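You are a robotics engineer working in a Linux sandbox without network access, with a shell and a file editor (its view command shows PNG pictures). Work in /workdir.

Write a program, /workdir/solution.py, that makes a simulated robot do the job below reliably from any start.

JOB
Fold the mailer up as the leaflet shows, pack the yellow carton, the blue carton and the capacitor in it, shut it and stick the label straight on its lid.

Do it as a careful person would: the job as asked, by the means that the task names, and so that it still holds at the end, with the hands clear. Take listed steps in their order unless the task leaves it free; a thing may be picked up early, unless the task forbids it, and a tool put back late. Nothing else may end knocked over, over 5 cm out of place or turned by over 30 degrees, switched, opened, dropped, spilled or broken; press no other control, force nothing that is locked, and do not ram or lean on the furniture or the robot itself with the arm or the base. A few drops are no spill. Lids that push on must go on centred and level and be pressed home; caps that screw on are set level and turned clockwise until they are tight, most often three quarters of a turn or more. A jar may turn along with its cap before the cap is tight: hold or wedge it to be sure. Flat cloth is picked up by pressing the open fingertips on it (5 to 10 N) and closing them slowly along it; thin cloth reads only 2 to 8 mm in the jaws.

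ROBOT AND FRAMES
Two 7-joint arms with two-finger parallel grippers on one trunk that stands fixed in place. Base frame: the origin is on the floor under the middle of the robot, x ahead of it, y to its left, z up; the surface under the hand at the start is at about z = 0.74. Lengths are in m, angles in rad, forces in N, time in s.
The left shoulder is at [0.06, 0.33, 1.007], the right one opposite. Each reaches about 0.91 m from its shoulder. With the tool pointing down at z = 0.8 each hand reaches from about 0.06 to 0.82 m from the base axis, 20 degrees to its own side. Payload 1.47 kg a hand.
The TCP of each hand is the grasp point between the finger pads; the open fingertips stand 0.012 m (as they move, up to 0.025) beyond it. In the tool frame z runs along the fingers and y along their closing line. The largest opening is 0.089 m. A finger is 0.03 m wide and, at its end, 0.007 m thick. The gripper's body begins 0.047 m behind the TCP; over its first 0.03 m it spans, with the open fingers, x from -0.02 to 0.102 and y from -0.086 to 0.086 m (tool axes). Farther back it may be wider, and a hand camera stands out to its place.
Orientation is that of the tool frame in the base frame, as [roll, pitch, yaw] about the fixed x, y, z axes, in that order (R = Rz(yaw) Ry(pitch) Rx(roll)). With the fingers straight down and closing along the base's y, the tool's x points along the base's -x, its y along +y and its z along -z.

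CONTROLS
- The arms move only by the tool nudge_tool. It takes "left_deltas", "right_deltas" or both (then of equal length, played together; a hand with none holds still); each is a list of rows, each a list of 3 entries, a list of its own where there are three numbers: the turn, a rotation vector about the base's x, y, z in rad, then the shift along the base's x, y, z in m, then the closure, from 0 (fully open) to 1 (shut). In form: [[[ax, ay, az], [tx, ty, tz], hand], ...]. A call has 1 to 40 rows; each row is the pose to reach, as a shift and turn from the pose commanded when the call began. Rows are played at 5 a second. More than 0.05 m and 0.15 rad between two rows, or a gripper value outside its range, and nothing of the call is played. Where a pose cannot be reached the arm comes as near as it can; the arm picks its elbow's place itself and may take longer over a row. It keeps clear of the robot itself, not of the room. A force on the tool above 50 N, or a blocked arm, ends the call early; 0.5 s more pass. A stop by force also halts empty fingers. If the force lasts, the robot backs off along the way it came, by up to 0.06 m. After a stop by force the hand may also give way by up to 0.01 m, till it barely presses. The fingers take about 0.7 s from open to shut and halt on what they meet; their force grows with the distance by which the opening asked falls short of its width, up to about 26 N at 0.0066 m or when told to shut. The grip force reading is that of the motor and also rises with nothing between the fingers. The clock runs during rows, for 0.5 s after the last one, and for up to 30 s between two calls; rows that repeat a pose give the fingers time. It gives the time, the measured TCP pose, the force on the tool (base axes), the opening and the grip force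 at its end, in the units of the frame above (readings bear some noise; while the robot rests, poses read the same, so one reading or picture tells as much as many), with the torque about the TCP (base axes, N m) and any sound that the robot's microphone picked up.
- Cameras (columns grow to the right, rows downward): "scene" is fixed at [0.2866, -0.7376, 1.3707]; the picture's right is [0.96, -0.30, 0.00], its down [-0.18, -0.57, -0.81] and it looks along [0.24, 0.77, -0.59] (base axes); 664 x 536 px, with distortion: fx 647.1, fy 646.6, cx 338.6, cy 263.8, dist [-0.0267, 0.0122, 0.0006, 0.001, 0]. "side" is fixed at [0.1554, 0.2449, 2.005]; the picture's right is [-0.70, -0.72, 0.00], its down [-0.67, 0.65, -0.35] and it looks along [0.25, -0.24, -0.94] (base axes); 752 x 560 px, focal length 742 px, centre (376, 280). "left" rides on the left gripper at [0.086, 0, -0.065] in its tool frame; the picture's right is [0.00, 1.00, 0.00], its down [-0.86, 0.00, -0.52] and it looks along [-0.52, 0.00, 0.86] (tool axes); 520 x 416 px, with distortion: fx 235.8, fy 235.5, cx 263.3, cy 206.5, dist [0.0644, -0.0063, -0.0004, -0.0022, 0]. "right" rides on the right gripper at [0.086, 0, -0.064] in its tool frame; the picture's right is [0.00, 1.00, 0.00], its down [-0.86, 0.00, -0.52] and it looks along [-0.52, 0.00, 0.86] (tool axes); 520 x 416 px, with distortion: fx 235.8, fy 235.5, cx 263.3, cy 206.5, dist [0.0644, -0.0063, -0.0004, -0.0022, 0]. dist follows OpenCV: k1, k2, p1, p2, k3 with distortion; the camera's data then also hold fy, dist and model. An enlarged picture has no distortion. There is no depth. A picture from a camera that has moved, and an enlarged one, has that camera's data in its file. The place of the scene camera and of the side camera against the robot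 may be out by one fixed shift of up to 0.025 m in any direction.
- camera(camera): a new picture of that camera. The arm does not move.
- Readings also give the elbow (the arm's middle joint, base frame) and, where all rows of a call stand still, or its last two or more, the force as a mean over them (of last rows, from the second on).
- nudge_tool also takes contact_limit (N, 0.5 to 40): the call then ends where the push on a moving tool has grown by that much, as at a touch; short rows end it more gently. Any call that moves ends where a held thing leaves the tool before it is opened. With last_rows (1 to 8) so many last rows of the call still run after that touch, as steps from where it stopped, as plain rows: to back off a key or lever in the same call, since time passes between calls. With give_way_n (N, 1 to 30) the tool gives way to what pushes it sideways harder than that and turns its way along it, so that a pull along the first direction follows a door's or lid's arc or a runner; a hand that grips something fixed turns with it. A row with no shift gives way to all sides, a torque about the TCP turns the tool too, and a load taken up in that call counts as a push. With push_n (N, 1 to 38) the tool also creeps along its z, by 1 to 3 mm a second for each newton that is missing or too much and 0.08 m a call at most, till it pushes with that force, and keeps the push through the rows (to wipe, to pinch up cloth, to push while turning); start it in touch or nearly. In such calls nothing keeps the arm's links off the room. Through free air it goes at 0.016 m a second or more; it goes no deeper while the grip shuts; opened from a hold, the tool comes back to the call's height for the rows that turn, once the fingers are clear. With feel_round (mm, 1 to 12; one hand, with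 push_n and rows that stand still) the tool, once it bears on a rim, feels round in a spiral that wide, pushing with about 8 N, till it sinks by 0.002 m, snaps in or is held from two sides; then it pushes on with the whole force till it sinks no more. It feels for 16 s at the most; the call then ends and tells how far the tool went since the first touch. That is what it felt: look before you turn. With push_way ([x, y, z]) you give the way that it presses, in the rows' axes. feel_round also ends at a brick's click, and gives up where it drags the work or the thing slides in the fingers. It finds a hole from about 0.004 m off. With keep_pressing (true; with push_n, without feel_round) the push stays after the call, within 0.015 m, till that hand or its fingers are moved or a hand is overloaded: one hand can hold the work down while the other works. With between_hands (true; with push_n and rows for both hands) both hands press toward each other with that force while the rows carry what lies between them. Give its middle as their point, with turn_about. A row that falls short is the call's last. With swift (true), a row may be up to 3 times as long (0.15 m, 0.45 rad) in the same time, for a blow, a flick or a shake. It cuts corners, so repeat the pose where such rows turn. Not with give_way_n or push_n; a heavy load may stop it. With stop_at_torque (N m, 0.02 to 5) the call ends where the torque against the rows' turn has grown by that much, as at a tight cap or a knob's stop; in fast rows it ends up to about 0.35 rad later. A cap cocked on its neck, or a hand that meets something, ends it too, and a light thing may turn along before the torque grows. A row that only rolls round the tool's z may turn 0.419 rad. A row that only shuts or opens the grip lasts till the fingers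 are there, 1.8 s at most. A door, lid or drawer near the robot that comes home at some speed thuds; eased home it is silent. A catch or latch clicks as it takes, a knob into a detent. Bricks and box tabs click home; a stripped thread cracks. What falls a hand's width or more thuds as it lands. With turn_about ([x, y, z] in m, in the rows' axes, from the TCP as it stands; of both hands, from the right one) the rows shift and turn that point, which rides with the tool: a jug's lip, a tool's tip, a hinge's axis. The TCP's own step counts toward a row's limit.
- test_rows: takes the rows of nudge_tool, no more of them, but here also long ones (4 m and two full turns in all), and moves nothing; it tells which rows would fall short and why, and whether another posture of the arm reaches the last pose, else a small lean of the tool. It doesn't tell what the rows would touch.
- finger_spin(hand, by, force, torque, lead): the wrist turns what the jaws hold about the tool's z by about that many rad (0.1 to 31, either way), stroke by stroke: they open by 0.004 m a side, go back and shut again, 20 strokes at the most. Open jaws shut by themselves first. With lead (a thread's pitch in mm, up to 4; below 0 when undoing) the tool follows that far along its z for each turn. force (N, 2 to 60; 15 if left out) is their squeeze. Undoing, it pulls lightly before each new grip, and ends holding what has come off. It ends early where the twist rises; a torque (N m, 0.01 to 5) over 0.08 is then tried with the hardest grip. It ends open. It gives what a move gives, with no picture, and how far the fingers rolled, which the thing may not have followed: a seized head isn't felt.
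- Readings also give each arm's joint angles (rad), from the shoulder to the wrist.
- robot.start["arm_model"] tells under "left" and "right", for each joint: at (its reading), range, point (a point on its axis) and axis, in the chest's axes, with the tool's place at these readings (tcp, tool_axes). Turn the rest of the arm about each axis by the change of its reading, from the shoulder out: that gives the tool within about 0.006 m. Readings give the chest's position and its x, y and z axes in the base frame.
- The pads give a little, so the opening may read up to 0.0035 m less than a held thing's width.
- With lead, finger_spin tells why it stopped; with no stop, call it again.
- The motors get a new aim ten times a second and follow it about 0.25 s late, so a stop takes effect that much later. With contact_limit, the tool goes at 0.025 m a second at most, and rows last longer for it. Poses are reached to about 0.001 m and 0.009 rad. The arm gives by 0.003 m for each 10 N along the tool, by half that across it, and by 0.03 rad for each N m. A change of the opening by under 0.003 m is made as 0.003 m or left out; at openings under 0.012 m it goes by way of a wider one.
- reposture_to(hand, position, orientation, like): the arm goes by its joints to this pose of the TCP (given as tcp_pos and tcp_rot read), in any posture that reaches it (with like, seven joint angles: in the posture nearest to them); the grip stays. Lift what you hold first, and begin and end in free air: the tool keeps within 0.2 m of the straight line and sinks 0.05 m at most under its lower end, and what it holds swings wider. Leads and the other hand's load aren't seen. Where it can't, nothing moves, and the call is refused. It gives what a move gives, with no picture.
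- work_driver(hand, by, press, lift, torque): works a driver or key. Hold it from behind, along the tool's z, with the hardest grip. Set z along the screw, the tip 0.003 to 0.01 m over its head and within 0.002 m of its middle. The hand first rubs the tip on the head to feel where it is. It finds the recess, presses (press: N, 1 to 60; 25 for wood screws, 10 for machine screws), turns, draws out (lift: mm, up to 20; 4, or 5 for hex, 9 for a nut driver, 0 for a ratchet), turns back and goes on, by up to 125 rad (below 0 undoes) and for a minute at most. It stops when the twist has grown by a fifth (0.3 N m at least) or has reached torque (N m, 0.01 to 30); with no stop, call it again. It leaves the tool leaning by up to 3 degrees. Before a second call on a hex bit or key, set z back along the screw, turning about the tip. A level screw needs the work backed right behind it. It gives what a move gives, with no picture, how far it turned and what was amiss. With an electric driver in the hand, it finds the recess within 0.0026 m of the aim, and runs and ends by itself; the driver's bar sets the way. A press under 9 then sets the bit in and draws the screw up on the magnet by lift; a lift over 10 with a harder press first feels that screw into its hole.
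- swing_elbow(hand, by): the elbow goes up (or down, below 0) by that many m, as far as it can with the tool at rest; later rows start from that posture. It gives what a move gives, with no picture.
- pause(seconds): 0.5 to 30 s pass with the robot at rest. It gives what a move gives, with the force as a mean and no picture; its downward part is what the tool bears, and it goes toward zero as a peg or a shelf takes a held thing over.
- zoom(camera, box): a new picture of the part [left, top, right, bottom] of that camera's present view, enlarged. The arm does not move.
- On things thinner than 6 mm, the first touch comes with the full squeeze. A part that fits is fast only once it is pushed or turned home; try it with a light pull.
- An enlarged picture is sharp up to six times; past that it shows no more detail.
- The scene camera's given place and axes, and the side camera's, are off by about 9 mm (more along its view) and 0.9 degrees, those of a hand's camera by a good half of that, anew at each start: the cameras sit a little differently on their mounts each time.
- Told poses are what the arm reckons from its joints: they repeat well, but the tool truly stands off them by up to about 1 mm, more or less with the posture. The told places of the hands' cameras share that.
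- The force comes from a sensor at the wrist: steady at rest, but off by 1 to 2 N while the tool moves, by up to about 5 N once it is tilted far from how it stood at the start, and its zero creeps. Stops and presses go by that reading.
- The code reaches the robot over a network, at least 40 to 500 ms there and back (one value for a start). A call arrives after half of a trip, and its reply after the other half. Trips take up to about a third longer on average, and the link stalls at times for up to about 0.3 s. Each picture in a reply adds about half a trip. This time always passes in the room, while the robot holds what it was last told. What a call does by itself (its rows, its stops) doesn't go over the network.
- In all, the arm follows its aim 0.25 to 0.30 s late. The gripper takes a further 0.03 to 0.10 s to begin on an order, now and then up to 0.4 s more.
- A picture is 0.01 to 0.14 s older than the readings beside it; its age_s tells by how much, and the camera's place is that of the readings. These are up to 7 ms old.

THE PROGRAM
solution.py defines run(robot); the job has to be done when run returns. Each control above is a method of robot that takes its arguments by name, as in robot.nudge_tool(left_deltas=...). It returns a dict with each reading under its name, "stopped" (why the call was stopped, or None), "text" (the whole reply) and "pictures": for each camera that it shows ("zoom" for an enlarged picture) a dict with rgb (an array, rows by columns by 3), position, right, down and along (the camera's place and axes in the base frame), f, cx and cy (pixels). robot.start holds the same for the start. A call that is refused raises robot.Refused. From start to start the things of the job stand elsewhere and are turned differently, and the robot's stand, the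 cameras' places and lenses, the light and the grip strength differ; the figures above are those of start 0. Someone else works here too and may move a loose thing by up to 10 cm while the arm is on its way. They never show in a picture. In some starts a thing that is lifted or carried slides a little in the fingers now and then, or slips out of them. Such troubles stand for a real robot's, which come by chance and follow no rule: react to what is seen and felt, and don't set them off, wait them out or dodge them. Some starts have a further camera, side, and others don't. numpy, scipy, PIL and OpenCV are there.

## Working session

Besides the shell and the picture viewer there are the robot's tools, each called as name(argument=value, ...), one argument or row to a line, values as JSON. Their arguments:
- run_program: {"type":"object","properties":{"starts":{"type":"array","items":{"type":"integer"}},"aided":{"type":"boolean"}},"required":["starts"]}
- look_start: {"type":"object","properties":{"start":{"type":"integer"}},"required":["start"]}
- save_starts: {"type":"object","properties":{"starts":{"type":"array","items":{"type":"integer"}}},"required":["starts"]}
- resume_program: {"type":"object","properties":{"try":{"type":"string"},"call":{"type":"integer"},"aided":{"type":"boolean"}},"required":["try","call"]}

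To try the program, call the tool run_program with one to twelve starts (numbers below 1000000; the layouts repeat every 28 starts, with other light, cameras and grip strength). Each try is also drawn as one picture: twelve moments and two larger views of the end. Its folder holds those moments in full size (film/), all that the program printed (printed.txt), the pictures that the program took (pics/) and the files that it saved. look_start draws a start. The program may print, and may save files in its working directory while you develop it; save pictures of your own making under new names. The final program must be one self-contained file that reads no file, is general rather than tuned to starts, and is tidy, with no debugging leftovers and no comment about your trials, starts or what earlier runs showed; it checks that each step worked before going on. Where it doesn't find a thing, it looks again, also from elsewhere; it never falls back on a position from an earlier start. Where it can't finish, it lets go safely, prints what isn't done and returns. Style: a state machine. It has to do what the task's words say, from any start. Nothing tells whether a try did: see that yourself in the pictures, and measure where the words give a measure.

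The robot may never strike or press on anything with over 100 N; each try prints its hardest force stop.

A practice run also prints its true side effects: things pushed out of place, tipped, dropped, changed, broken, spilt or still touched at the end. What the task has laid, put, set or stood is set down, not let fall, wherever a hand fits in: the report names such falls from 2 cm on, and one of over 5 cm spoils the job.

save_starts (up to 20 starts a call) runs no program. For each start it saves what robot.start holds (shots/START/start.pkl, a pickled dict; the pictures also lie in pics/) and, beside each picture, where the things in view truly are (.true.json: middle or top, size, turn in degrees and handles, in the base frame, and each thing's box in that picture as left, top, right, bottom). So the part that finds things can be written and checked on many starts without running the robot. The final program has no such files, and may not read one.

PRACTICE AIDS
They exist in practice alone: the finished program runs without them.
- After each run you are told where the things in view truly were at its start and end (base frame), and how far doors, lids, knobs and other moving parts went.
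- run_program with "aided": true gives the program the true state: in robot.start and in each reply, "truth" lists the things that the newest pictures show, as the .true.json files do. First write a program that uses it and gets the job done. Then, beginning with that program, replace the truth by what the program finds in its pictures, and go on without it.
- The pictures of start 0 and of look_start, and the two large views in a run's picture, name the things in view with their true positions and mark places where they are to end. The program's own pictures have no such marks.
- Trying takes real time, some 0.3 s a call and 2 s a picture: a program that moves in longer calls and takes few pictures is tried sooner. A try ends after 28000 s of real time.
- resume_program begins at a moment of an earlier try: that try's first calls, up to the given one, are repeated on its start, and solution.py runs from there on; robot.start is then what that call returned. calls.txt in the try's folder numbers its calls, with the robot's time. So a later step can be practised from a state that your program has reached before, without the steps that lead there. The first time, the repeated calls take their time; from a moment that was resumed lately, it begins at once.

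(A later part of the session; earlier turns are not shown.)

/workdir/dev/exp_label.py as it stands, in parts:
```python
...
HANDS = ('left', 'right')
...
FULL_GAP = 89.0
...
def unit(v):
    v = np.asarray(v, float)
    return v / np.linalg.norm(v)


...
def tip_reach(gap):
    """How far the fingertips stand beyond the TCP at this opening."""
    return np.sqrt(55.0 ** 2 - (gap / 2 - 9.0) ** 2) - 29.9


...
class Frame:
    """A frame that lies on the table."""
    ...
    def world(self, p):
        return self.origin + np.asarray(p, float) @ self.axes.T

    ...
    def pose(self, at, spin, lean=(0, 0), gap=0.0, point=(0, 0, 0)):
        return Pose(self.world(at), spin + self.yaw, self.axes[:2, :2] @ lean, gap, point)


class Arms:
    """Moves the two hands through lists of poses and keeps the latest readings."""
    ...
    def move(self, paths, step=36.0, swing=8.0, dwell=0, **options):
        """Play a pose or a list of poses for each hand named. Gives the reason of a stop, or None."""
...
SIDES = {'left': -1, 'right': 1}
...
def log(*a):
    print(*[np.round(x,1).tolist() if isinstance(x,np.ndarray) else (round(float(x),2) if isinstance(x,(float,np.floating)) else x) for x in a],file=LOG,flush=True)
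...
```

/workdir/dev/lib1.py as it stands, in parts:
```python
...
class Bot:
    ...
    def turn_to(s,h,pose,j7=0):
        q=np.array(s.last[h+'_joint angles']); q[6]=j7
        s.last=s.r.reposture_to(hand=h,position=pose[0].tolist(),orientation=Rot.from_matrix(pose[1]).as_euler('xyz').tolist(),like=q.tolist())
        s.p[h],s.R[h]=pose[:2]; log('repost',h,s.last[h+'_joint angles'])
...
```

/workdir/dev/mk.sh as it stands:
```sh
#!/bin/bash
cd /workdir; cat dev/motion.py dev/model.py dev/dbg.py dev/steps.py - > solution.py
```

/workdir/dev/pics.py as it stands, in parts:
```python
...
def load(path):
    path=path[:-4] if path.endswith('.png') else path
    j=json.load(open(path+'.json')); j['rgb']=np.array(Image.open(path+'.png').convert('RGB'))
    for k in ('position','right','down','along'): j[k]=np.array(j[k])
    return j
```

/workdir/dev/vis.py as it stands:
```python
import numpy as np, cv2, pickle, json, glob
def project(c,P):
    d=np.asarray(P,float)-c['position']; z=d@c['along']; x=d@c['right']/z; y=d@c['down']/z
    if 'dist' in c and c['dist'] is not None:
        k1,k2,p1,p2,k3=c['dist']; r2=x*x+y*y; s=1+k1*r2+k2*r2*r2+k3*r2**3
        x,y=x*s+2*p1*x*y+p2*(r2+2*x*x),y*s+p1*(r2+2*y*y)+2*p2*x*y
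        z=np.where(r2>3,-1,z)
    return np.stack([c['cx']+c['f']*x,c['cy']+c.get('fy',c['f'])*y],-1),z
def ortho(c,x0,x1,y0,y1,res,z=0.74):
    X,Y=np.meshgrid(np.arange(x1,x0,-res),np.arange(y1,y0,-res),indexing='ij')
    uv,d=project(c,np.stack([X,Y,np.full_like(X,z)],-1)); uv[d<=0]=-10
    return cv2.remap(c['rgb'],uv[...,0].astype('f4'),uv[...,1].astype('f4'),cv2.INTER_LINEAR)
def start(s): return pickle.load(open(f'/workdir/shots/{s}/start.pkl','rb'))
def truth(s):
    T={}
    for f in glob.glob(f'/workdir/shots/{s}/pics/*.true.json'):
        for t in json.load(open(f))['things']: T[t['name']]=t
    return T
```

View /workdir/start0/pics/000_scene.png

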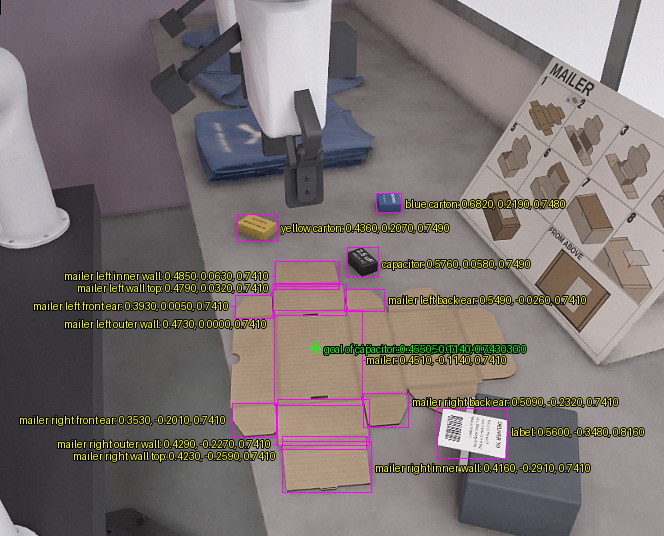

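```bash
cd /workdir; cat /tmp/maps.py; ls v | head -50; python3 - <<'E'
import sys; sys.path.insert(0,'dev')
from vis import *
for s in range(28):
    T=truth(s); o=[s]
    for n in ('mailer','yellow carton','blue carton','capacitor','label'):
        t=T.get(n)
        o.append('%s'%(None if t is None else [int(1000*t['centre'][0]),int(1000*t['centre'][1]),int(t['yaw'])]))
    print(*o)
print(set(n for s in range(28) for n in truth(s) if not n.startswith('mailer')))
E
```

```text
import sys; sys.path.insert(0,'dev')
from vis import *
exec(open('dev/motion.py').read()); exec(open('dev/model.py').read())
from PIL import Image
x0,x1,y0,y1,res=0.1,1.15,-0.65,0.75,0.0029
def px(p): return (int((y1-p[1]/1000)/res),int((x1-p[0]/1000)/res))
ims=[]
for s in range(28):
    S=start(s); T=truth(s); P=S['pictures']
    im=ortho(P['scene'],x0,x1,y0,y1,res)
    if 'side' in P:
        b=ortho(P['side'],x0,x1,y0,y1,res); m=im.sum(2)==0; im[m]=b[m]
    for h in ('left','right'):
        b=ortho(P[h],x0,x1,y0,y1,res); m=im.sum(2)==0; im[m]=b[m]
    im=np.ascontiguousarray(im)
    for x in range(200,1101,100): cv2.line(im,px((x,750)),px((x,730)),(255,0,0),1); cv2.putText(im,str(x//100),px((x-10,725)),0,.35,(255,0,0))
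    cv2.line(im,px((500,750)),px((500,-650)),(255,120,120),1); cv2.line(im,px((100,0)),px((1150,0)),(255,120,120),1)
    m=T['mailer']; F=Frame(m['centre'][0]*1000,m['centre'][1]*1000,m['yaw'])
    for n,(_,_,_,o) in PANELS.items(): cv2.polylines(im,[np.array([px(F.world((*p,0))) for p in o])],True,(0,120,0),1)
    for n in ('yellow carton','blue carton','capacitor','label','label feeder'):
        if n in T:
            t=T[n]; G=Frame(t['centre'][0]*1000,t['centre'][1]*1000,t['yaw']); a,b=500*np.array(t['size'][:2])
            cv2.polylines(im,[np.array([px(G.world((i*a,j*b,0))) for i,j in ((1,1),(1,-1),(-1,-1),(-1,1))])],True,(255,0,255),1)
    cv2.putText(im,str(s),(440,20),0,.7,(255,255,0),2); ims.append(im)
for k,name in enumerate('abc'):
    L=ims[12*k:12*k+12]; L+= [np.zeros_like(ims[0])]*(-len(L)%4)
    Image.fromarray(np.vstack([np.hstack(L[i:i+4]) for i in range(0,len(L),4)])).save(f'v/{name}.png')
a.png
b.png
c.png
leaf.png
leaf2.png
scenes0.png
scenes12.png
scenes24.png
0 [451, -114, -101] [436, 207, 130] [682, 219, -104] [576, 58, -76] [560, -348, -121]
1 [518, 69, -98] [786, 303, 27] [709, 259, 84] [509, 395, 121] [694, -235, -69]
2 [584, 92, -121] [698, 347, 140] [511, 433, 23] [460, 242, -125] [618, -230, -117]
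3 [497, -109, -58] [469, 265, -79] [560, 166, -120] [736, 115, 129] [612, -357, -109]
4 [482, -72, -84] [628, 151, -52] [532, 151, -159] [590, 232, 19] [542, -372, -115]
5 [589, -15, -67] [643, 196, 97] [691, 294, 32] [515, 247, -32] [688, -387, -88]
6 [497, -41, -128] [513, 339, -161] [377, 206, -80] [537, 230, 50] [564, -355, -69]
7 [556, -79, -113] [790, 200, 49] [489, 117, 50] [611, 181, -175] [502, -361, -112]
8 [573, 42, -89] [768, 210, -19] [614, 344, 11] [444, 248, -7] [608, -274, -84]
9 [700, -52, 112] [700, 235, -172] [570, 194, -151] [757, 304, -167] [605, -385, -58]
10 [588, -36, -14] [833, 113, 136] [484, 304, -12] [497, 220, -108] [681, -244, -105]
11 [597, 130, 152] [561, 480, 149] [691, 353, 123] [520, 334, 99] [509, -194, -112]
12 [529, 20, -135] [654, 363, 77] [495, 373, 137] [399, 206, 136] [384, -256, -81]
13 [497, 145, -76] [607, 401, 176] [417, 441, -98] [380, 275, -134] [577, -130, -114]
14 [535, 114, -73] [650, 439, -115] [549, 424, 122] [759, 404, -47] [583, -226, -95]
15 [686, -9, 112] [707, 251, -150] [617, 355, 32] [473, 133, 57] [593, -321, -124]
16 [545, 16, -108] [524, 242, 57] [737, 246, 81] [764, 168, 143] [660, -337, -75]
17 [448, 28, -117] [437, 261, 85] [625, 215, 42] [433, 343, 103] [537, -279, -77]
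18 [540, 87, -169] [697, 317, 19] [531, 278, -70] [504, 370, -169] [434, -291, -80]
19 [474, 38, -86] [671, 236, -3] [569, 330, 6] [705, 317, -103] [484, -348, -85]
20 [562, 28, 94] [712, 317, -101] [553, 392, -157] [501, 304, 41] [581, -248, -105]
21 [327, -28, -97] [532, 162, 111] [348, 287, 112] [461, 201, 40] [395, -363, -118]
22 [546, -5, -79] [728, 235, 142] [629, 264, 50] [523, 302, -149] [508, -358, -99]
23 [588, -106, -113] [598, 277, 79] [589, 186, 126] [662, 171, 15] [569, -416, -63]
24 [459, -3, -90] [593, 233, 115] [627, 369, -101] [706, 151, 141] [548, -341, -77]
25 [575, -57, -101] [683, 193, 100] [614, 221, 53] [500, 212, -177] [582, -395, -102]
26 [552, 50, -124] [743, 384, -168] [535, 352, -169] [631, 389, -161] [524, -221, -103]
27 [539, 81, 104] [750, 250, -29] [763, 140, 176] [469, 350, -154] [463, -336, -89]
{'capacitor', 'yellow carton', 'blue carton', 'label feeder', 'folded blue t-shirt', 'label'}
```

```bash
cd /workdir; python3 /tmp/maps.py; ls -la v/a.png v/b.png v/c.png
```

```text
-rw-r--r-- 1 agent agent 2769943 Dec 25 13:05 v/a.png
-rw-r--r-- 1 agent agent 2700519 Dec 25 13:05 v/b.png
-rw-r--r-- 1 agent agent  932130 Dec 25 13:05 v/c.png
```

View /workdir/v/a.png

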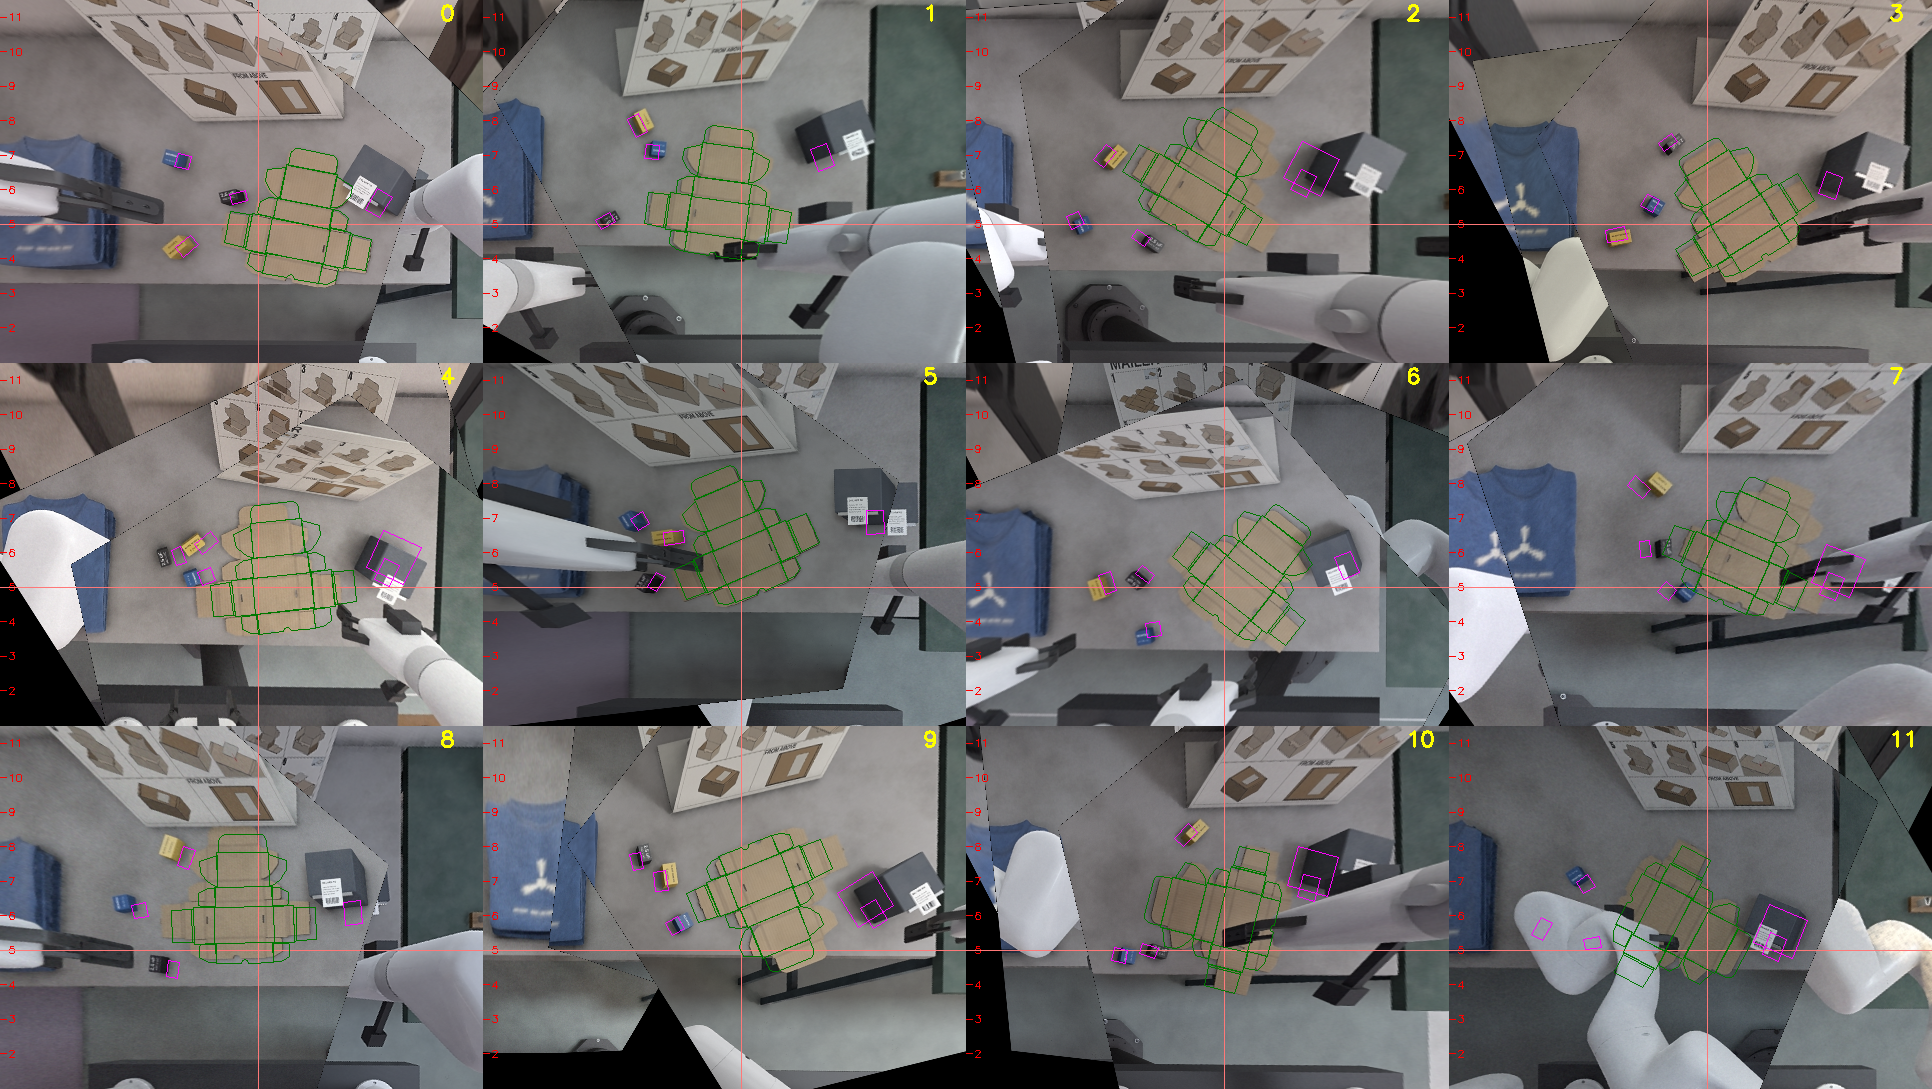

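View /workdir/v/b.png

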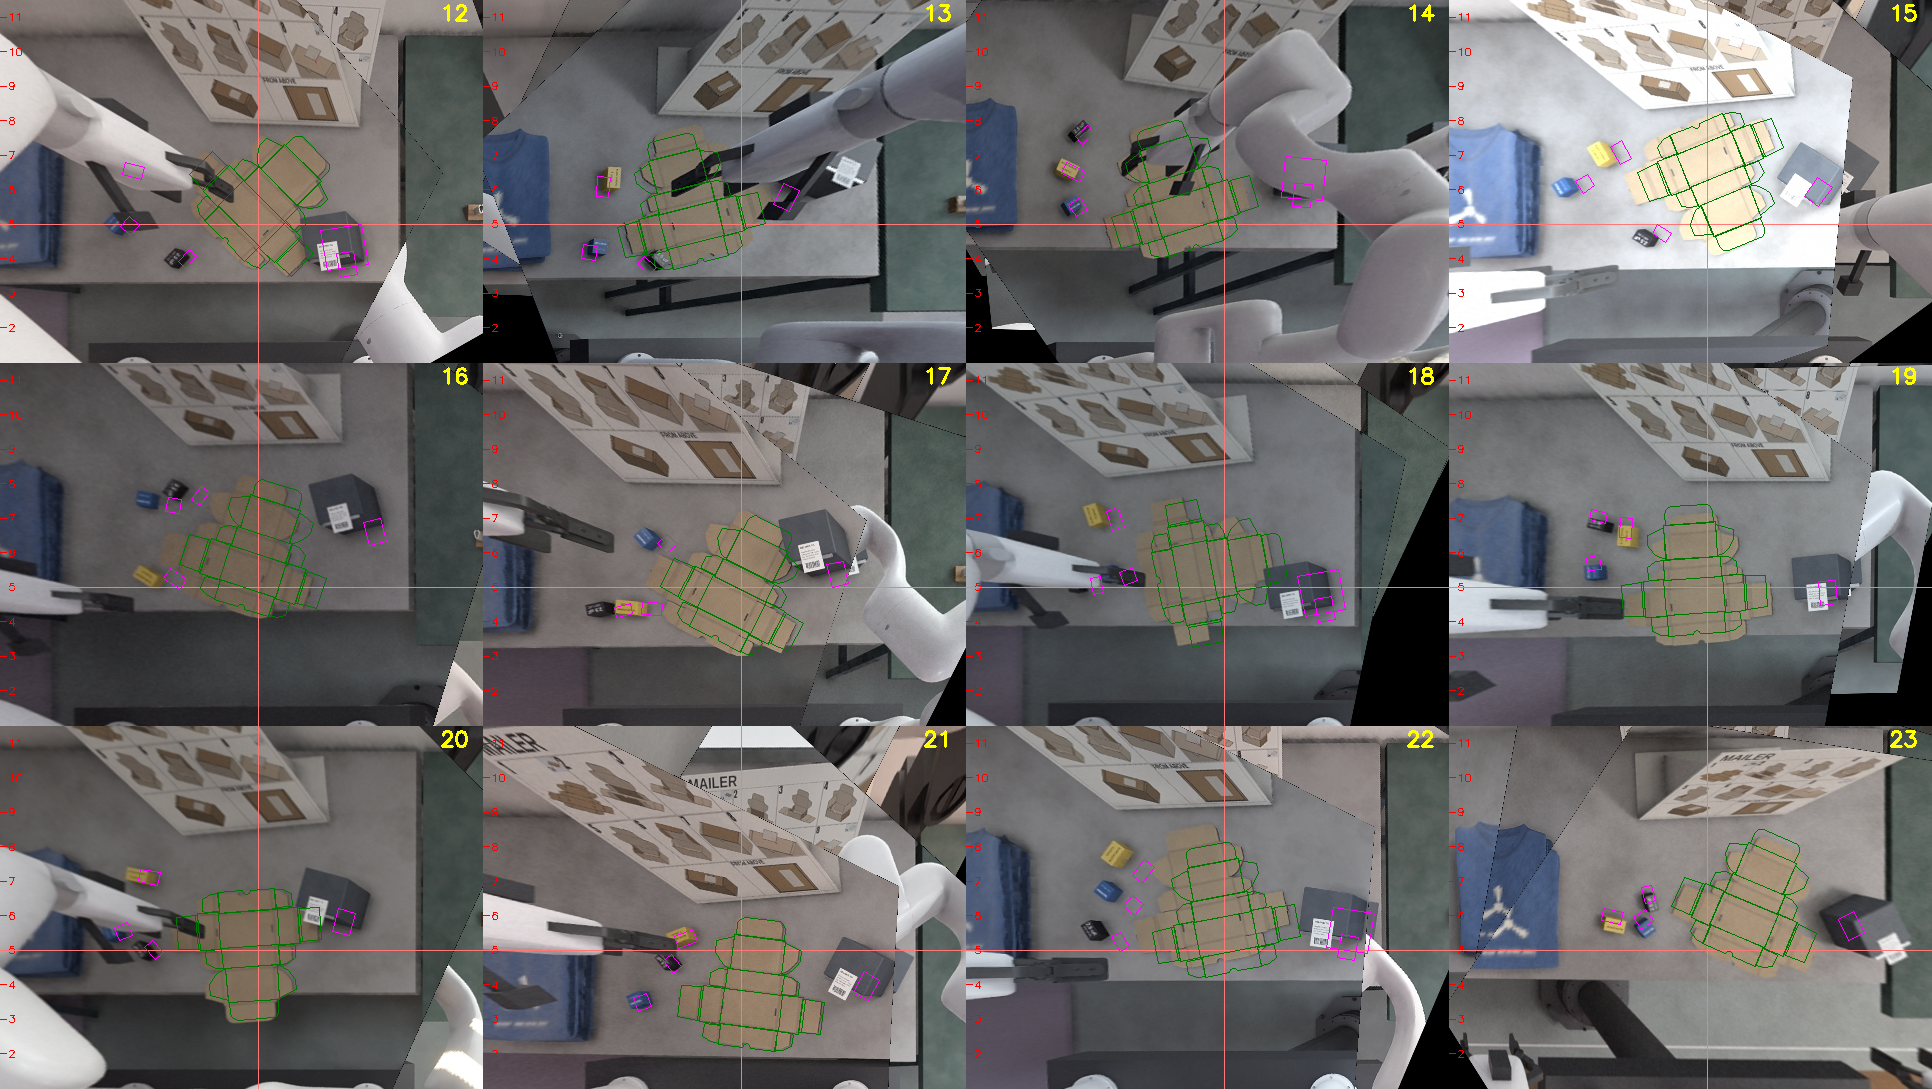

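```bash
cd /workdir; python3 - <<'E'
import sys; sys.path.insert(0,'dev')
from vis import *
np.set_printoptions(precision=2,suppress=True,linewidth=200)
for s in range(28):
    S=start(s); T=truth(s)
    print(s,np.array(S['left_tcp_pos']),np.array(S['left_joint angles']),np.array(S['right_tcp_pos']),np.array(S['right_joint angles']),np.array(S['chest position'])[2],T['mailer']['centre'][2], np.round(S['left_tcp_rot'],1)[2],np.round(S['right_tcp_rot'],1)[2])
S=start(0); print(S.keys()); print(S['arm_model']['left']['range'],S['arm_model']['right']['range']); print({k:v for k,v in S['pictures']['left'].items() if k!='rgb'})
for s in range(28):
    T=truth(s)
    if 'folded blue t-shirt' in T: print(s,T['folded blue t-shirt']); break
T=truth(2)
for n in ('capacitor','label feeder','label','mailer'): print(T[n])
print([k for k in T])
print(json.load(open('shots/2/pics/000_scene.true.json')).keys())
E
sed -n '/^def run/,$p' runs/021_start24/solution.py; cat runs/021_start24/log.txt | cut -c1-200 | tail -12
```

```text
0 [0.43 0.16 1.03] [ 0.69 -0.24 -0.24  2.1  -0.06  1.28 -2.67] [ 0.41 -0.22  1.09] [ 1.39 -0.61 -0.78  2.06 -0.42  1.55 -2.42] 1.007 0.741 -3.1 3.1
1 [0.39 0.24 1.09] [ 0.76 -0.5  -0.38  2.13 -0.18  1.48 -2.71] [ 0.39 -0.03  1.07] [ 0.65 -0.12  0.07  1.88  0.01  1.38 -2.42] 1.007 0.741 -3.1 -3.1
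2 [0.4  0.36 1.05] [-1.12 -0.73  0.74  2.23  0.47  1.51  2.59] [ 0.46 -0.06  1.02] [ 1.68  0.02 -1.1   1.87  0.02  1.27 -2.56] 1.007 0.741 3.1 3.1
3 [0.37 0.12 1.08] [ 1.06 -0.36 -0.38  2.04 -0.13  1.44 -2.42] [ 0.42 -0.19  1.04] [ 1.43 -0.53 -0.85  2.13 -0.4   1.4  -2.41] 1.0067 0.741 3.1 -3.1
4 [0.44 0.14 1.05] [ 0.79 -0.19 -0.3   2.   -0.06  1.32 -2.63] [ 0.57 -0.2   0.98] [-0.89  0.72  1.51  1.74 -0.73  1.41 -2.39] 1.0069 0.741 3.1 3.1
5 [0.42 0.19 1.08] [ 0.67 -0.32 -0.25  2.03 -0.08  1.42 -2.7 ] [ 0.52 -0.17  0.98] [-1.03  0.61  1.64  1.92 -0.63  1.32 -2.34] 1.0068 0.741 -3.1 3.1
6 [0.49 0.22 0.99] [ 1.67 -0.44 -1.24  2.08 -0.44  1.24 -2.53] [ 0.43 -0.16  1.  ] [ 1.45 -0.36 -0.91  2.16 -0.3   1.23 -2.46] 1.007 0.741 -3.1 3.1
7 [0.42 0.2  1.09] [ 1.11 -0.41 -0.61  2.02 -0.23  1.47 -2.57] [ 0.57 -0.25  0.99] [-1.03  0.65  1.54  1.76 -0.66  1.4  -2.52] 1.007 0.741 3.1 3.1
8 [0.38 0.27 1.09] [ 1.1  -0.71 -0.61  2.17 -0.38  1.58 -2.54] [ 0.38 -0.1   1.08] [ 0.87 -0.29 -0.2   2.01 -0.06  1.41 -2.46] 1.007 0.741 3.1 3.1
9 [0.34 0.61 1.01] [-0.73 -0.26 -0.05  2.18 -0.02  1.21  2.37] [ 0.44 -0.16  1.02] [ 1.45 -0.37 -0.88  2.1  -0.29  1.3  -2.46] 1.0069 0.741 3.1 -3.1
10 [0.47 0.25 1.01] [ 1.54 -0.52 -1.12  2.09 -0.48  1.33 -2.54] [ 0.58 -0.25  0.98] [-0.96  0.7   1.49  1.71 -0.71  1.41 -2.5 ] 1.007 0.741 3.1 -3.1
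11 [0.47 0.45 1.07] [-1.53 -0.42  1.02  1.93  0.36  1.45  2.54] [ 0.46 -0.02  1.02] [ 0.44  0.1   0.23  1.76 -0.02  1.28 -2.46] 1.0071 0.741 3.1 3.1
12 [0.46 0.27 1.03] [ 1.22 -0.46 -0.9   2.12 -0.37  1.34 -2.68] [ 0.45 -0.12  0.98] [ 0.56 -0.1  -0.05  2.1  -0.01  1.14 -2.63] 1.0071 0.741 -3.1 3.1
13 [0.43 0.48 1.  ] [-1.27 -0.39  0.79  2.2   0.29  1.23  2.52] [ 0.39 -0.03  1.08] [ 0.65 -0.12  0.07  1.86  0.01  1.41 -2.42] 1.0071 0.741 -3.1 3.1
14 [0.49 0.42 1.03] [-1.56 -0.42  1.14  1.99  0.39  1.36  2.6 ] [ 0.46 -0.06  1.02] [ 0.52  0.01  0.07  1.89  0.    1.25 -2.55] 1.0069 0.741 3.1 3.1
15 [0.46 0.25 1.02] [ 1.33 -0.45 -0.97  2.12 -0.38  1.3  -2.63] [ 0.44 -0.14  1.06] [ 1.52 -0.33 -0.9   1.95 -0.26  1.4  -2.45] 1.007 0.741 3.1 3.1
16 [0.4  0.23 1.09] [ 1.06 -0.51 -0.58  2.09 -0.27  1.49 -2.58] [ 0.38 -0.09  1.07] [ 0.79 -0.27 -0.13  2.02 -0.04  1.39 -2.47] 1.007 0.741 3.1 -3.1
17 [0.48 0.29 0.98] [-1.58  0.68  1.92  2.14 -0.65  1.33 -2.53] [ 0.46 -0.06  1.  ] [ 0.51  0.03  0.09  1.9  -0.    1.21 -2.54] 1.0071 0.741 3.1 3.1
18 [0.43 0.32 1.03] [-1.   -0.6   0.81  2.23  0.43  1.38  2.77] [ 0.46 -0.08  1.01] [ 0.48 -0.04  0.07  1.96  0.    1.22 -2.58] 1.0069 0.741 -3.1 3.1
19 [0.43 0.31 1.01] [ 1.24 -0.69 -0.93  2.23 -0.54  1.4  -2.6 ] [ 0.44 -0.14  1.06] [ 1.46 -0.3  -0.86  1.97 -0.23  1.38 -2.48] 1.007 0.741 -3.1 -3.1
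20 [0.44 0.28 0.99] [ 1.22 -0.53 -0.93  2.26 -0.45  1.25 -2.63] [ 0.45 -0.1   0.98] [ 0.45 -0.06  0.07  2.07  0.01  1.14 -2.62] 1.007 0.741 3.1 3.1
21 [0.47 0.25 1.01] [ 1.36 -0.43 -1.    2.13 -0.37  1.28 -2.62] [ 0.44 -0.14  0.99] [ 1.35 -0.25 -0.82  2.16 -0.2   1.16 -2.52] 1.0072 0.741 -3.1 3.1
22 [0.41 0.21 1.06] [ 0.66 -0.38 -0.27  2.12 -0.1   1.39 -2.72] [ 0.43 -0.17  1.07] [ 1.48 -0.43 -0.86  2.   -0.33  1.43 -2.44] 1.007 0.741 -3.1 3.1
23 [0.45 0.67 0.99] [-0.67  0.14 -0.07  1.81  0.01  1.19  2.41] [ 0.43 -0.17  1.  ] [ 1.45 -0.4  -0.91  2.19 -0.33  1.23 -2.45] 1.0071 0.741 -3.1 3.1
24 [0.42 0.19 1.06] [ 0.68 -0.32 -0.26  2.08 -0.08  1.37 -2.7 ] [ 0.38 -0.09  1.08] [ 0.87 -0.28 -0.2   2.01 -0.05  1.4  -2.45] 1.007 0.741 3.1 3.1
25 [0.43 0.17 1.02] [ 0.69 -0.24 -0.24  2.15 -0.06  1.23 -2.67] [ 0.44 -0.15  1.  ] [ 1.46 -0.31 -0.9   2.13 -0.26  1.22 -2.48] 1.0069 0.741 -3.1 3.1
26 [0.41 0.37 1.07] [-0.91 -0.55  0.6   2.15  0.3   1.46  2.72] [ 0.46 -0.06  0.98] [ 0.49  0.02  0.1   1.97 -0.    1.15 -2.55] 1.0069 0.741 3.1 3.1
27 [0.38 0.26 1.08] [ 1.43 -0.84 -0.77  2.15 -0.55  1.65 -2.33] [ 0.46 -0.07  1.04] [ 0.49 -0.02  0.09  1.85  0.    1.31 -2.56] 1.0072 0.741 3.1 3.1
dict_keys(['stopped', 'text', 'time', 'left_tcp_pos', 'left_tcp_rot', 'left_force', 'left_torque', 'left_finger_gap', 'left_grip_force', 'left_joint angles', 'left_elbow', 'right_tcp_pos', 'right_tcp_rot', 'right_force', 'right_torque', 'right_finger_gap', 'right_grip_force', 'right_joint angles', 'right_elbow', 'chest position', 'chest axes', 'pictures', 'arm_model'])
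[[-3.05433, 3.05433], [-2.02458, 2.05949], [-3.05433, 3.05433], [-0.05236, 3.15905], [-3.05433, 3.05433], [-1.65806, 3.10669], [-3.05433, 3.05433]] [[-3.05433, 3.05433], [-2.02458, 2.05949], [-3.05433, 3.05433], [-0.05236, 3.15905], [-3.05433, 3.05433], [-1.65806, 3.10669], [-3.05433, 3.05433]]
{'position': array([0.35, 0.16, 1.1 ]), 'right': array([0., 1., 0.]), 'down': array([ 0.86, -0.  ,  0.52]), 'along': array([ 0.52, -0.  , -0.86]), 'f': 235.8, 'cx': 263.3, 'cy': 206.5, 'fy': 235.5, 'dist': array([ 0.06, -0.01, -0.  , -0.  ,  0.  ]), 'model': 'radial', 'age_s': 0.016}
13 {'name': 'folded blue t-shirt', 'centre': [0.57, 0.733, 0.769], 'size': [0.286, 0.372, 0.02], 'yaw': -89.0, 'tilt': 0, 'foot_top_z': [0.756, 0.781], 'box': [328, 83, 534, 305]}
{'name': 'capacitor', 'centre': [0.46, 0.242, 0.749], 'size': [0.047, 0.03, 0.019], 'yaw': -125.0, 'tilt': 0, 'foot_top_z': [0.74, 0.759], 'box': [172, 154, 210, 187]}
{'name': 'label feeder', 'centre': [0.661, -0.252, 0.777], 'size': [0.12, 0.118, 0.075], 'yaw': -117.0, 'tilt': 0, 'foot_top_z': [0.74, 0.815]}
{'name': 'label', 'centre': [0.618, -0.23, 0.816], 'size': [0.05, 0.068, 0.0], 'yaw': -117.0, 'tilt': 0, 'foot_top_z': [0.815, 0.816]}
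{'name': 'mailer', 'centre': [0.584, 0.092, 0.741], 'size': [0.171, 0.103, 0.003], 'yaw': -121.0, 'tilt': 0, 'foot_top_z': [0.74, 0.743], 'box': [64, 187, 177, 266]}
['mailer', 'yellow carton', 'mailer inside', 'blue carton', 'capacitor', 'label', 'mailer right inner wall', 'mailer right wall top', 'mailer right outer wall', 'mailer right front ear', 'mailer right back ear', 'mailer front wall', 'mailer right lid wing', 'mailer back wall', 'label feeder', 'mailer left front ear']
dict_keys(['time_s', 'things'])
def run(robot):
    a,d,go=begin(robot); F=d.F; P=F.pose
    go('up',left=P((-150,0,250),-90,gap=89),right=P((250,0,250),270,gap=89))
    go(left=[P((0,0,60),-90,gap=89),P((0,0,4),-90,gap=89)])
    go('drag',left=a.aim['left'].moved([70,0,0]),step=5,dwell=2,push_n=8,push_way=[0,0,-1])
    log(a.reply['text'][:300])
    a.lift_off('left'); d.snap('drag')
    F=d.F=d.true_frame(); P=F.pose; log(F.origin,F.yaw)
    go(left=P((-300,0,250),-90,gap=89))
    for k,(at,sp,ds) in enumerate([((0,60,0),270,330),((0,60,0),180,330),((0,60,0),90,330)]):
        go('v',right=view(F,at,sp,ds)); robot.camera(camera='right')
    for k,at in enumerate([(130,0,0),(60,-60,0),(70,100,0),(60,200,0)]):
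        go('v',right=view(F,at,270,170,(0,20))); robot.camera(camera='right'); robot.zoom(camera='right',box=[130,40,390,248])
    go(right=P((250,0,250),270,gap=89))
    log(d.truth(robot.camera(camera='scene')))
left_grip_force: 2.5
left_joint angles: [0.705, 0.646, -0.098, 1.794, 0.093, 0.705, -2.587
   snap drag M[1, 55, 2] y1 t0
[514.0, -4.0, 740.0] -89.0
v t 15.3 l [-300.2, 0.1, 249.6] [-0.1, 0.2, 0.0] r [-0.1, 61.0, 0.3] [-0.1, 0.0, 0.3] | M[0, 0, 2] y0 t0 
v t 18.8 l [-300.3, 0.1, 249.7] [-0.1, -0.1, 0.0] r [0.5, 59.3, -0.2] [-0.0, -0.1, -0.4] | M[0, 0, 2] y0 t0 
v t 22.2 l [-300.3, 0.1, 249.7] [-0.1, 0.0, -0.1] r [0.3, 59.6, 0.2] [-0.2, 0.3, -0.1] | M[0, 0, 2] y0 t0 
v t 28.2 l [-300.2, 0.1, 249.7] [-0.0, -0.1, 0.0] r [130.5, -1.0, 0.0] [0.0, 0.0, -0.3] | M[0, 0, 2] y0 t0 
v t 30.1 l [-300.5, -0.2, 249.6] [-0.0, -0.2, -0.2] r [60.5, -60.1, 0.1] [-0.1, 0.3, -0.5] | M[0, 0, 2] y0 t0 
v t 32.6 l [-300.5, -0.2, 249.7] [-0.2, -0.2, 0.0] r [69.6, 99.7, 0.1] [-0.3, 0.3, 0.4] | M[0, 0, 2] y0 t0 
v t 34.1 l [-300.4, -0.3, 249.6] [-0.2, -0.1, 0.0] r [69.6, 104.2, -0.0] [0.3, -0.0, -0.2] | M[0, 0, 2] y0 t0  right hand out of reach, approached as far as the arm can: row 1 (row 1: the arm is stret
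M[0, 0, 2] y0 t0
```

```bash
cd /workdir
dev/mk.sh <<'E'
def view(F,at,spin,dist,lean=(0,0),gap=0):
    return F.pose(at,spin,lean,gap,np.array([86,0,-65-tip_reach(gap)])+dist*unit([-.21,0,.98]))
def run(robot):
    a=Arms(robot); W=Frame(0,0,0); shots=[]; T={t['name']:t for t in robot.start['truth']}
    def shot(h,tag,box=(0,0,520,416)):
        z=robot.zoom(camera=h,box=list(box)); shots.append((h,tag,z)); T.update({t['name']:t for t in z.get('truth',[])})
        log(tag,h,z['pictures']['zoom']['rgb'].shape,z['pictures']['zoom']['f'],z[h+'_joint angles'],z[h+'_elbow'])
    for h,s in SIDES.items():
        p=W.pose((380,-s*200,350),s*180,gap=FULL_GAP)
        try:
            a.reply=robot.reposture_to(hand=h,position=(p.tcp/1000).tolist(),orientation=Rotation.from_matrix(p.axes).as_euler('xyz').tolist(),like=[0.7,-0.3,-0.3,2.05,-0.1,1.4,-2.7])
            a.aim[h]=p; log(h,'reposture',a.reply['time'],a.reply['stopped'],a.reply[h+'_joint angles'])
        except robot.Refused as e: log(h,'REFUSED',e)
    log(a.move({h:W.pose((380,-s*200,350),s*180) for h,s in SIDES.items()},dwell=1))
    for h in HANDS: shot(h,'near'); shot(h,'nearwide',(0,0,520,280))
    log(a.move({h:W.pose((560,-s*200,330),s*180,(-22,0)) for h,s in SIDES.items()},dwell=1))
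    for h in HANDS: shot(h,'far'); shot(h,'farwide',(0,0,520,280))
    if 'mailer' not in T: T.update({t['name']:t for t in robot.camera(camera='scene')['truth']})
    m=T['mailer']; B=Frame(m['centre'][0]*1000,m['centre'][1]*1000,m['yaw']); c=B.world((0,45,0))*[1,1,0]
    log(a.move({h:view(W,c,-s*90,430,(-12,-s*25)) for h,s in SIDES.items()},dwell=1))
    for h in HANDS: shot(h,'side',(85,0,435,280))
    log(a.reply['time'])
    pickle.dump((shots,T),open('shots.pkl','wb'))
E
```

```text
(no output)
```

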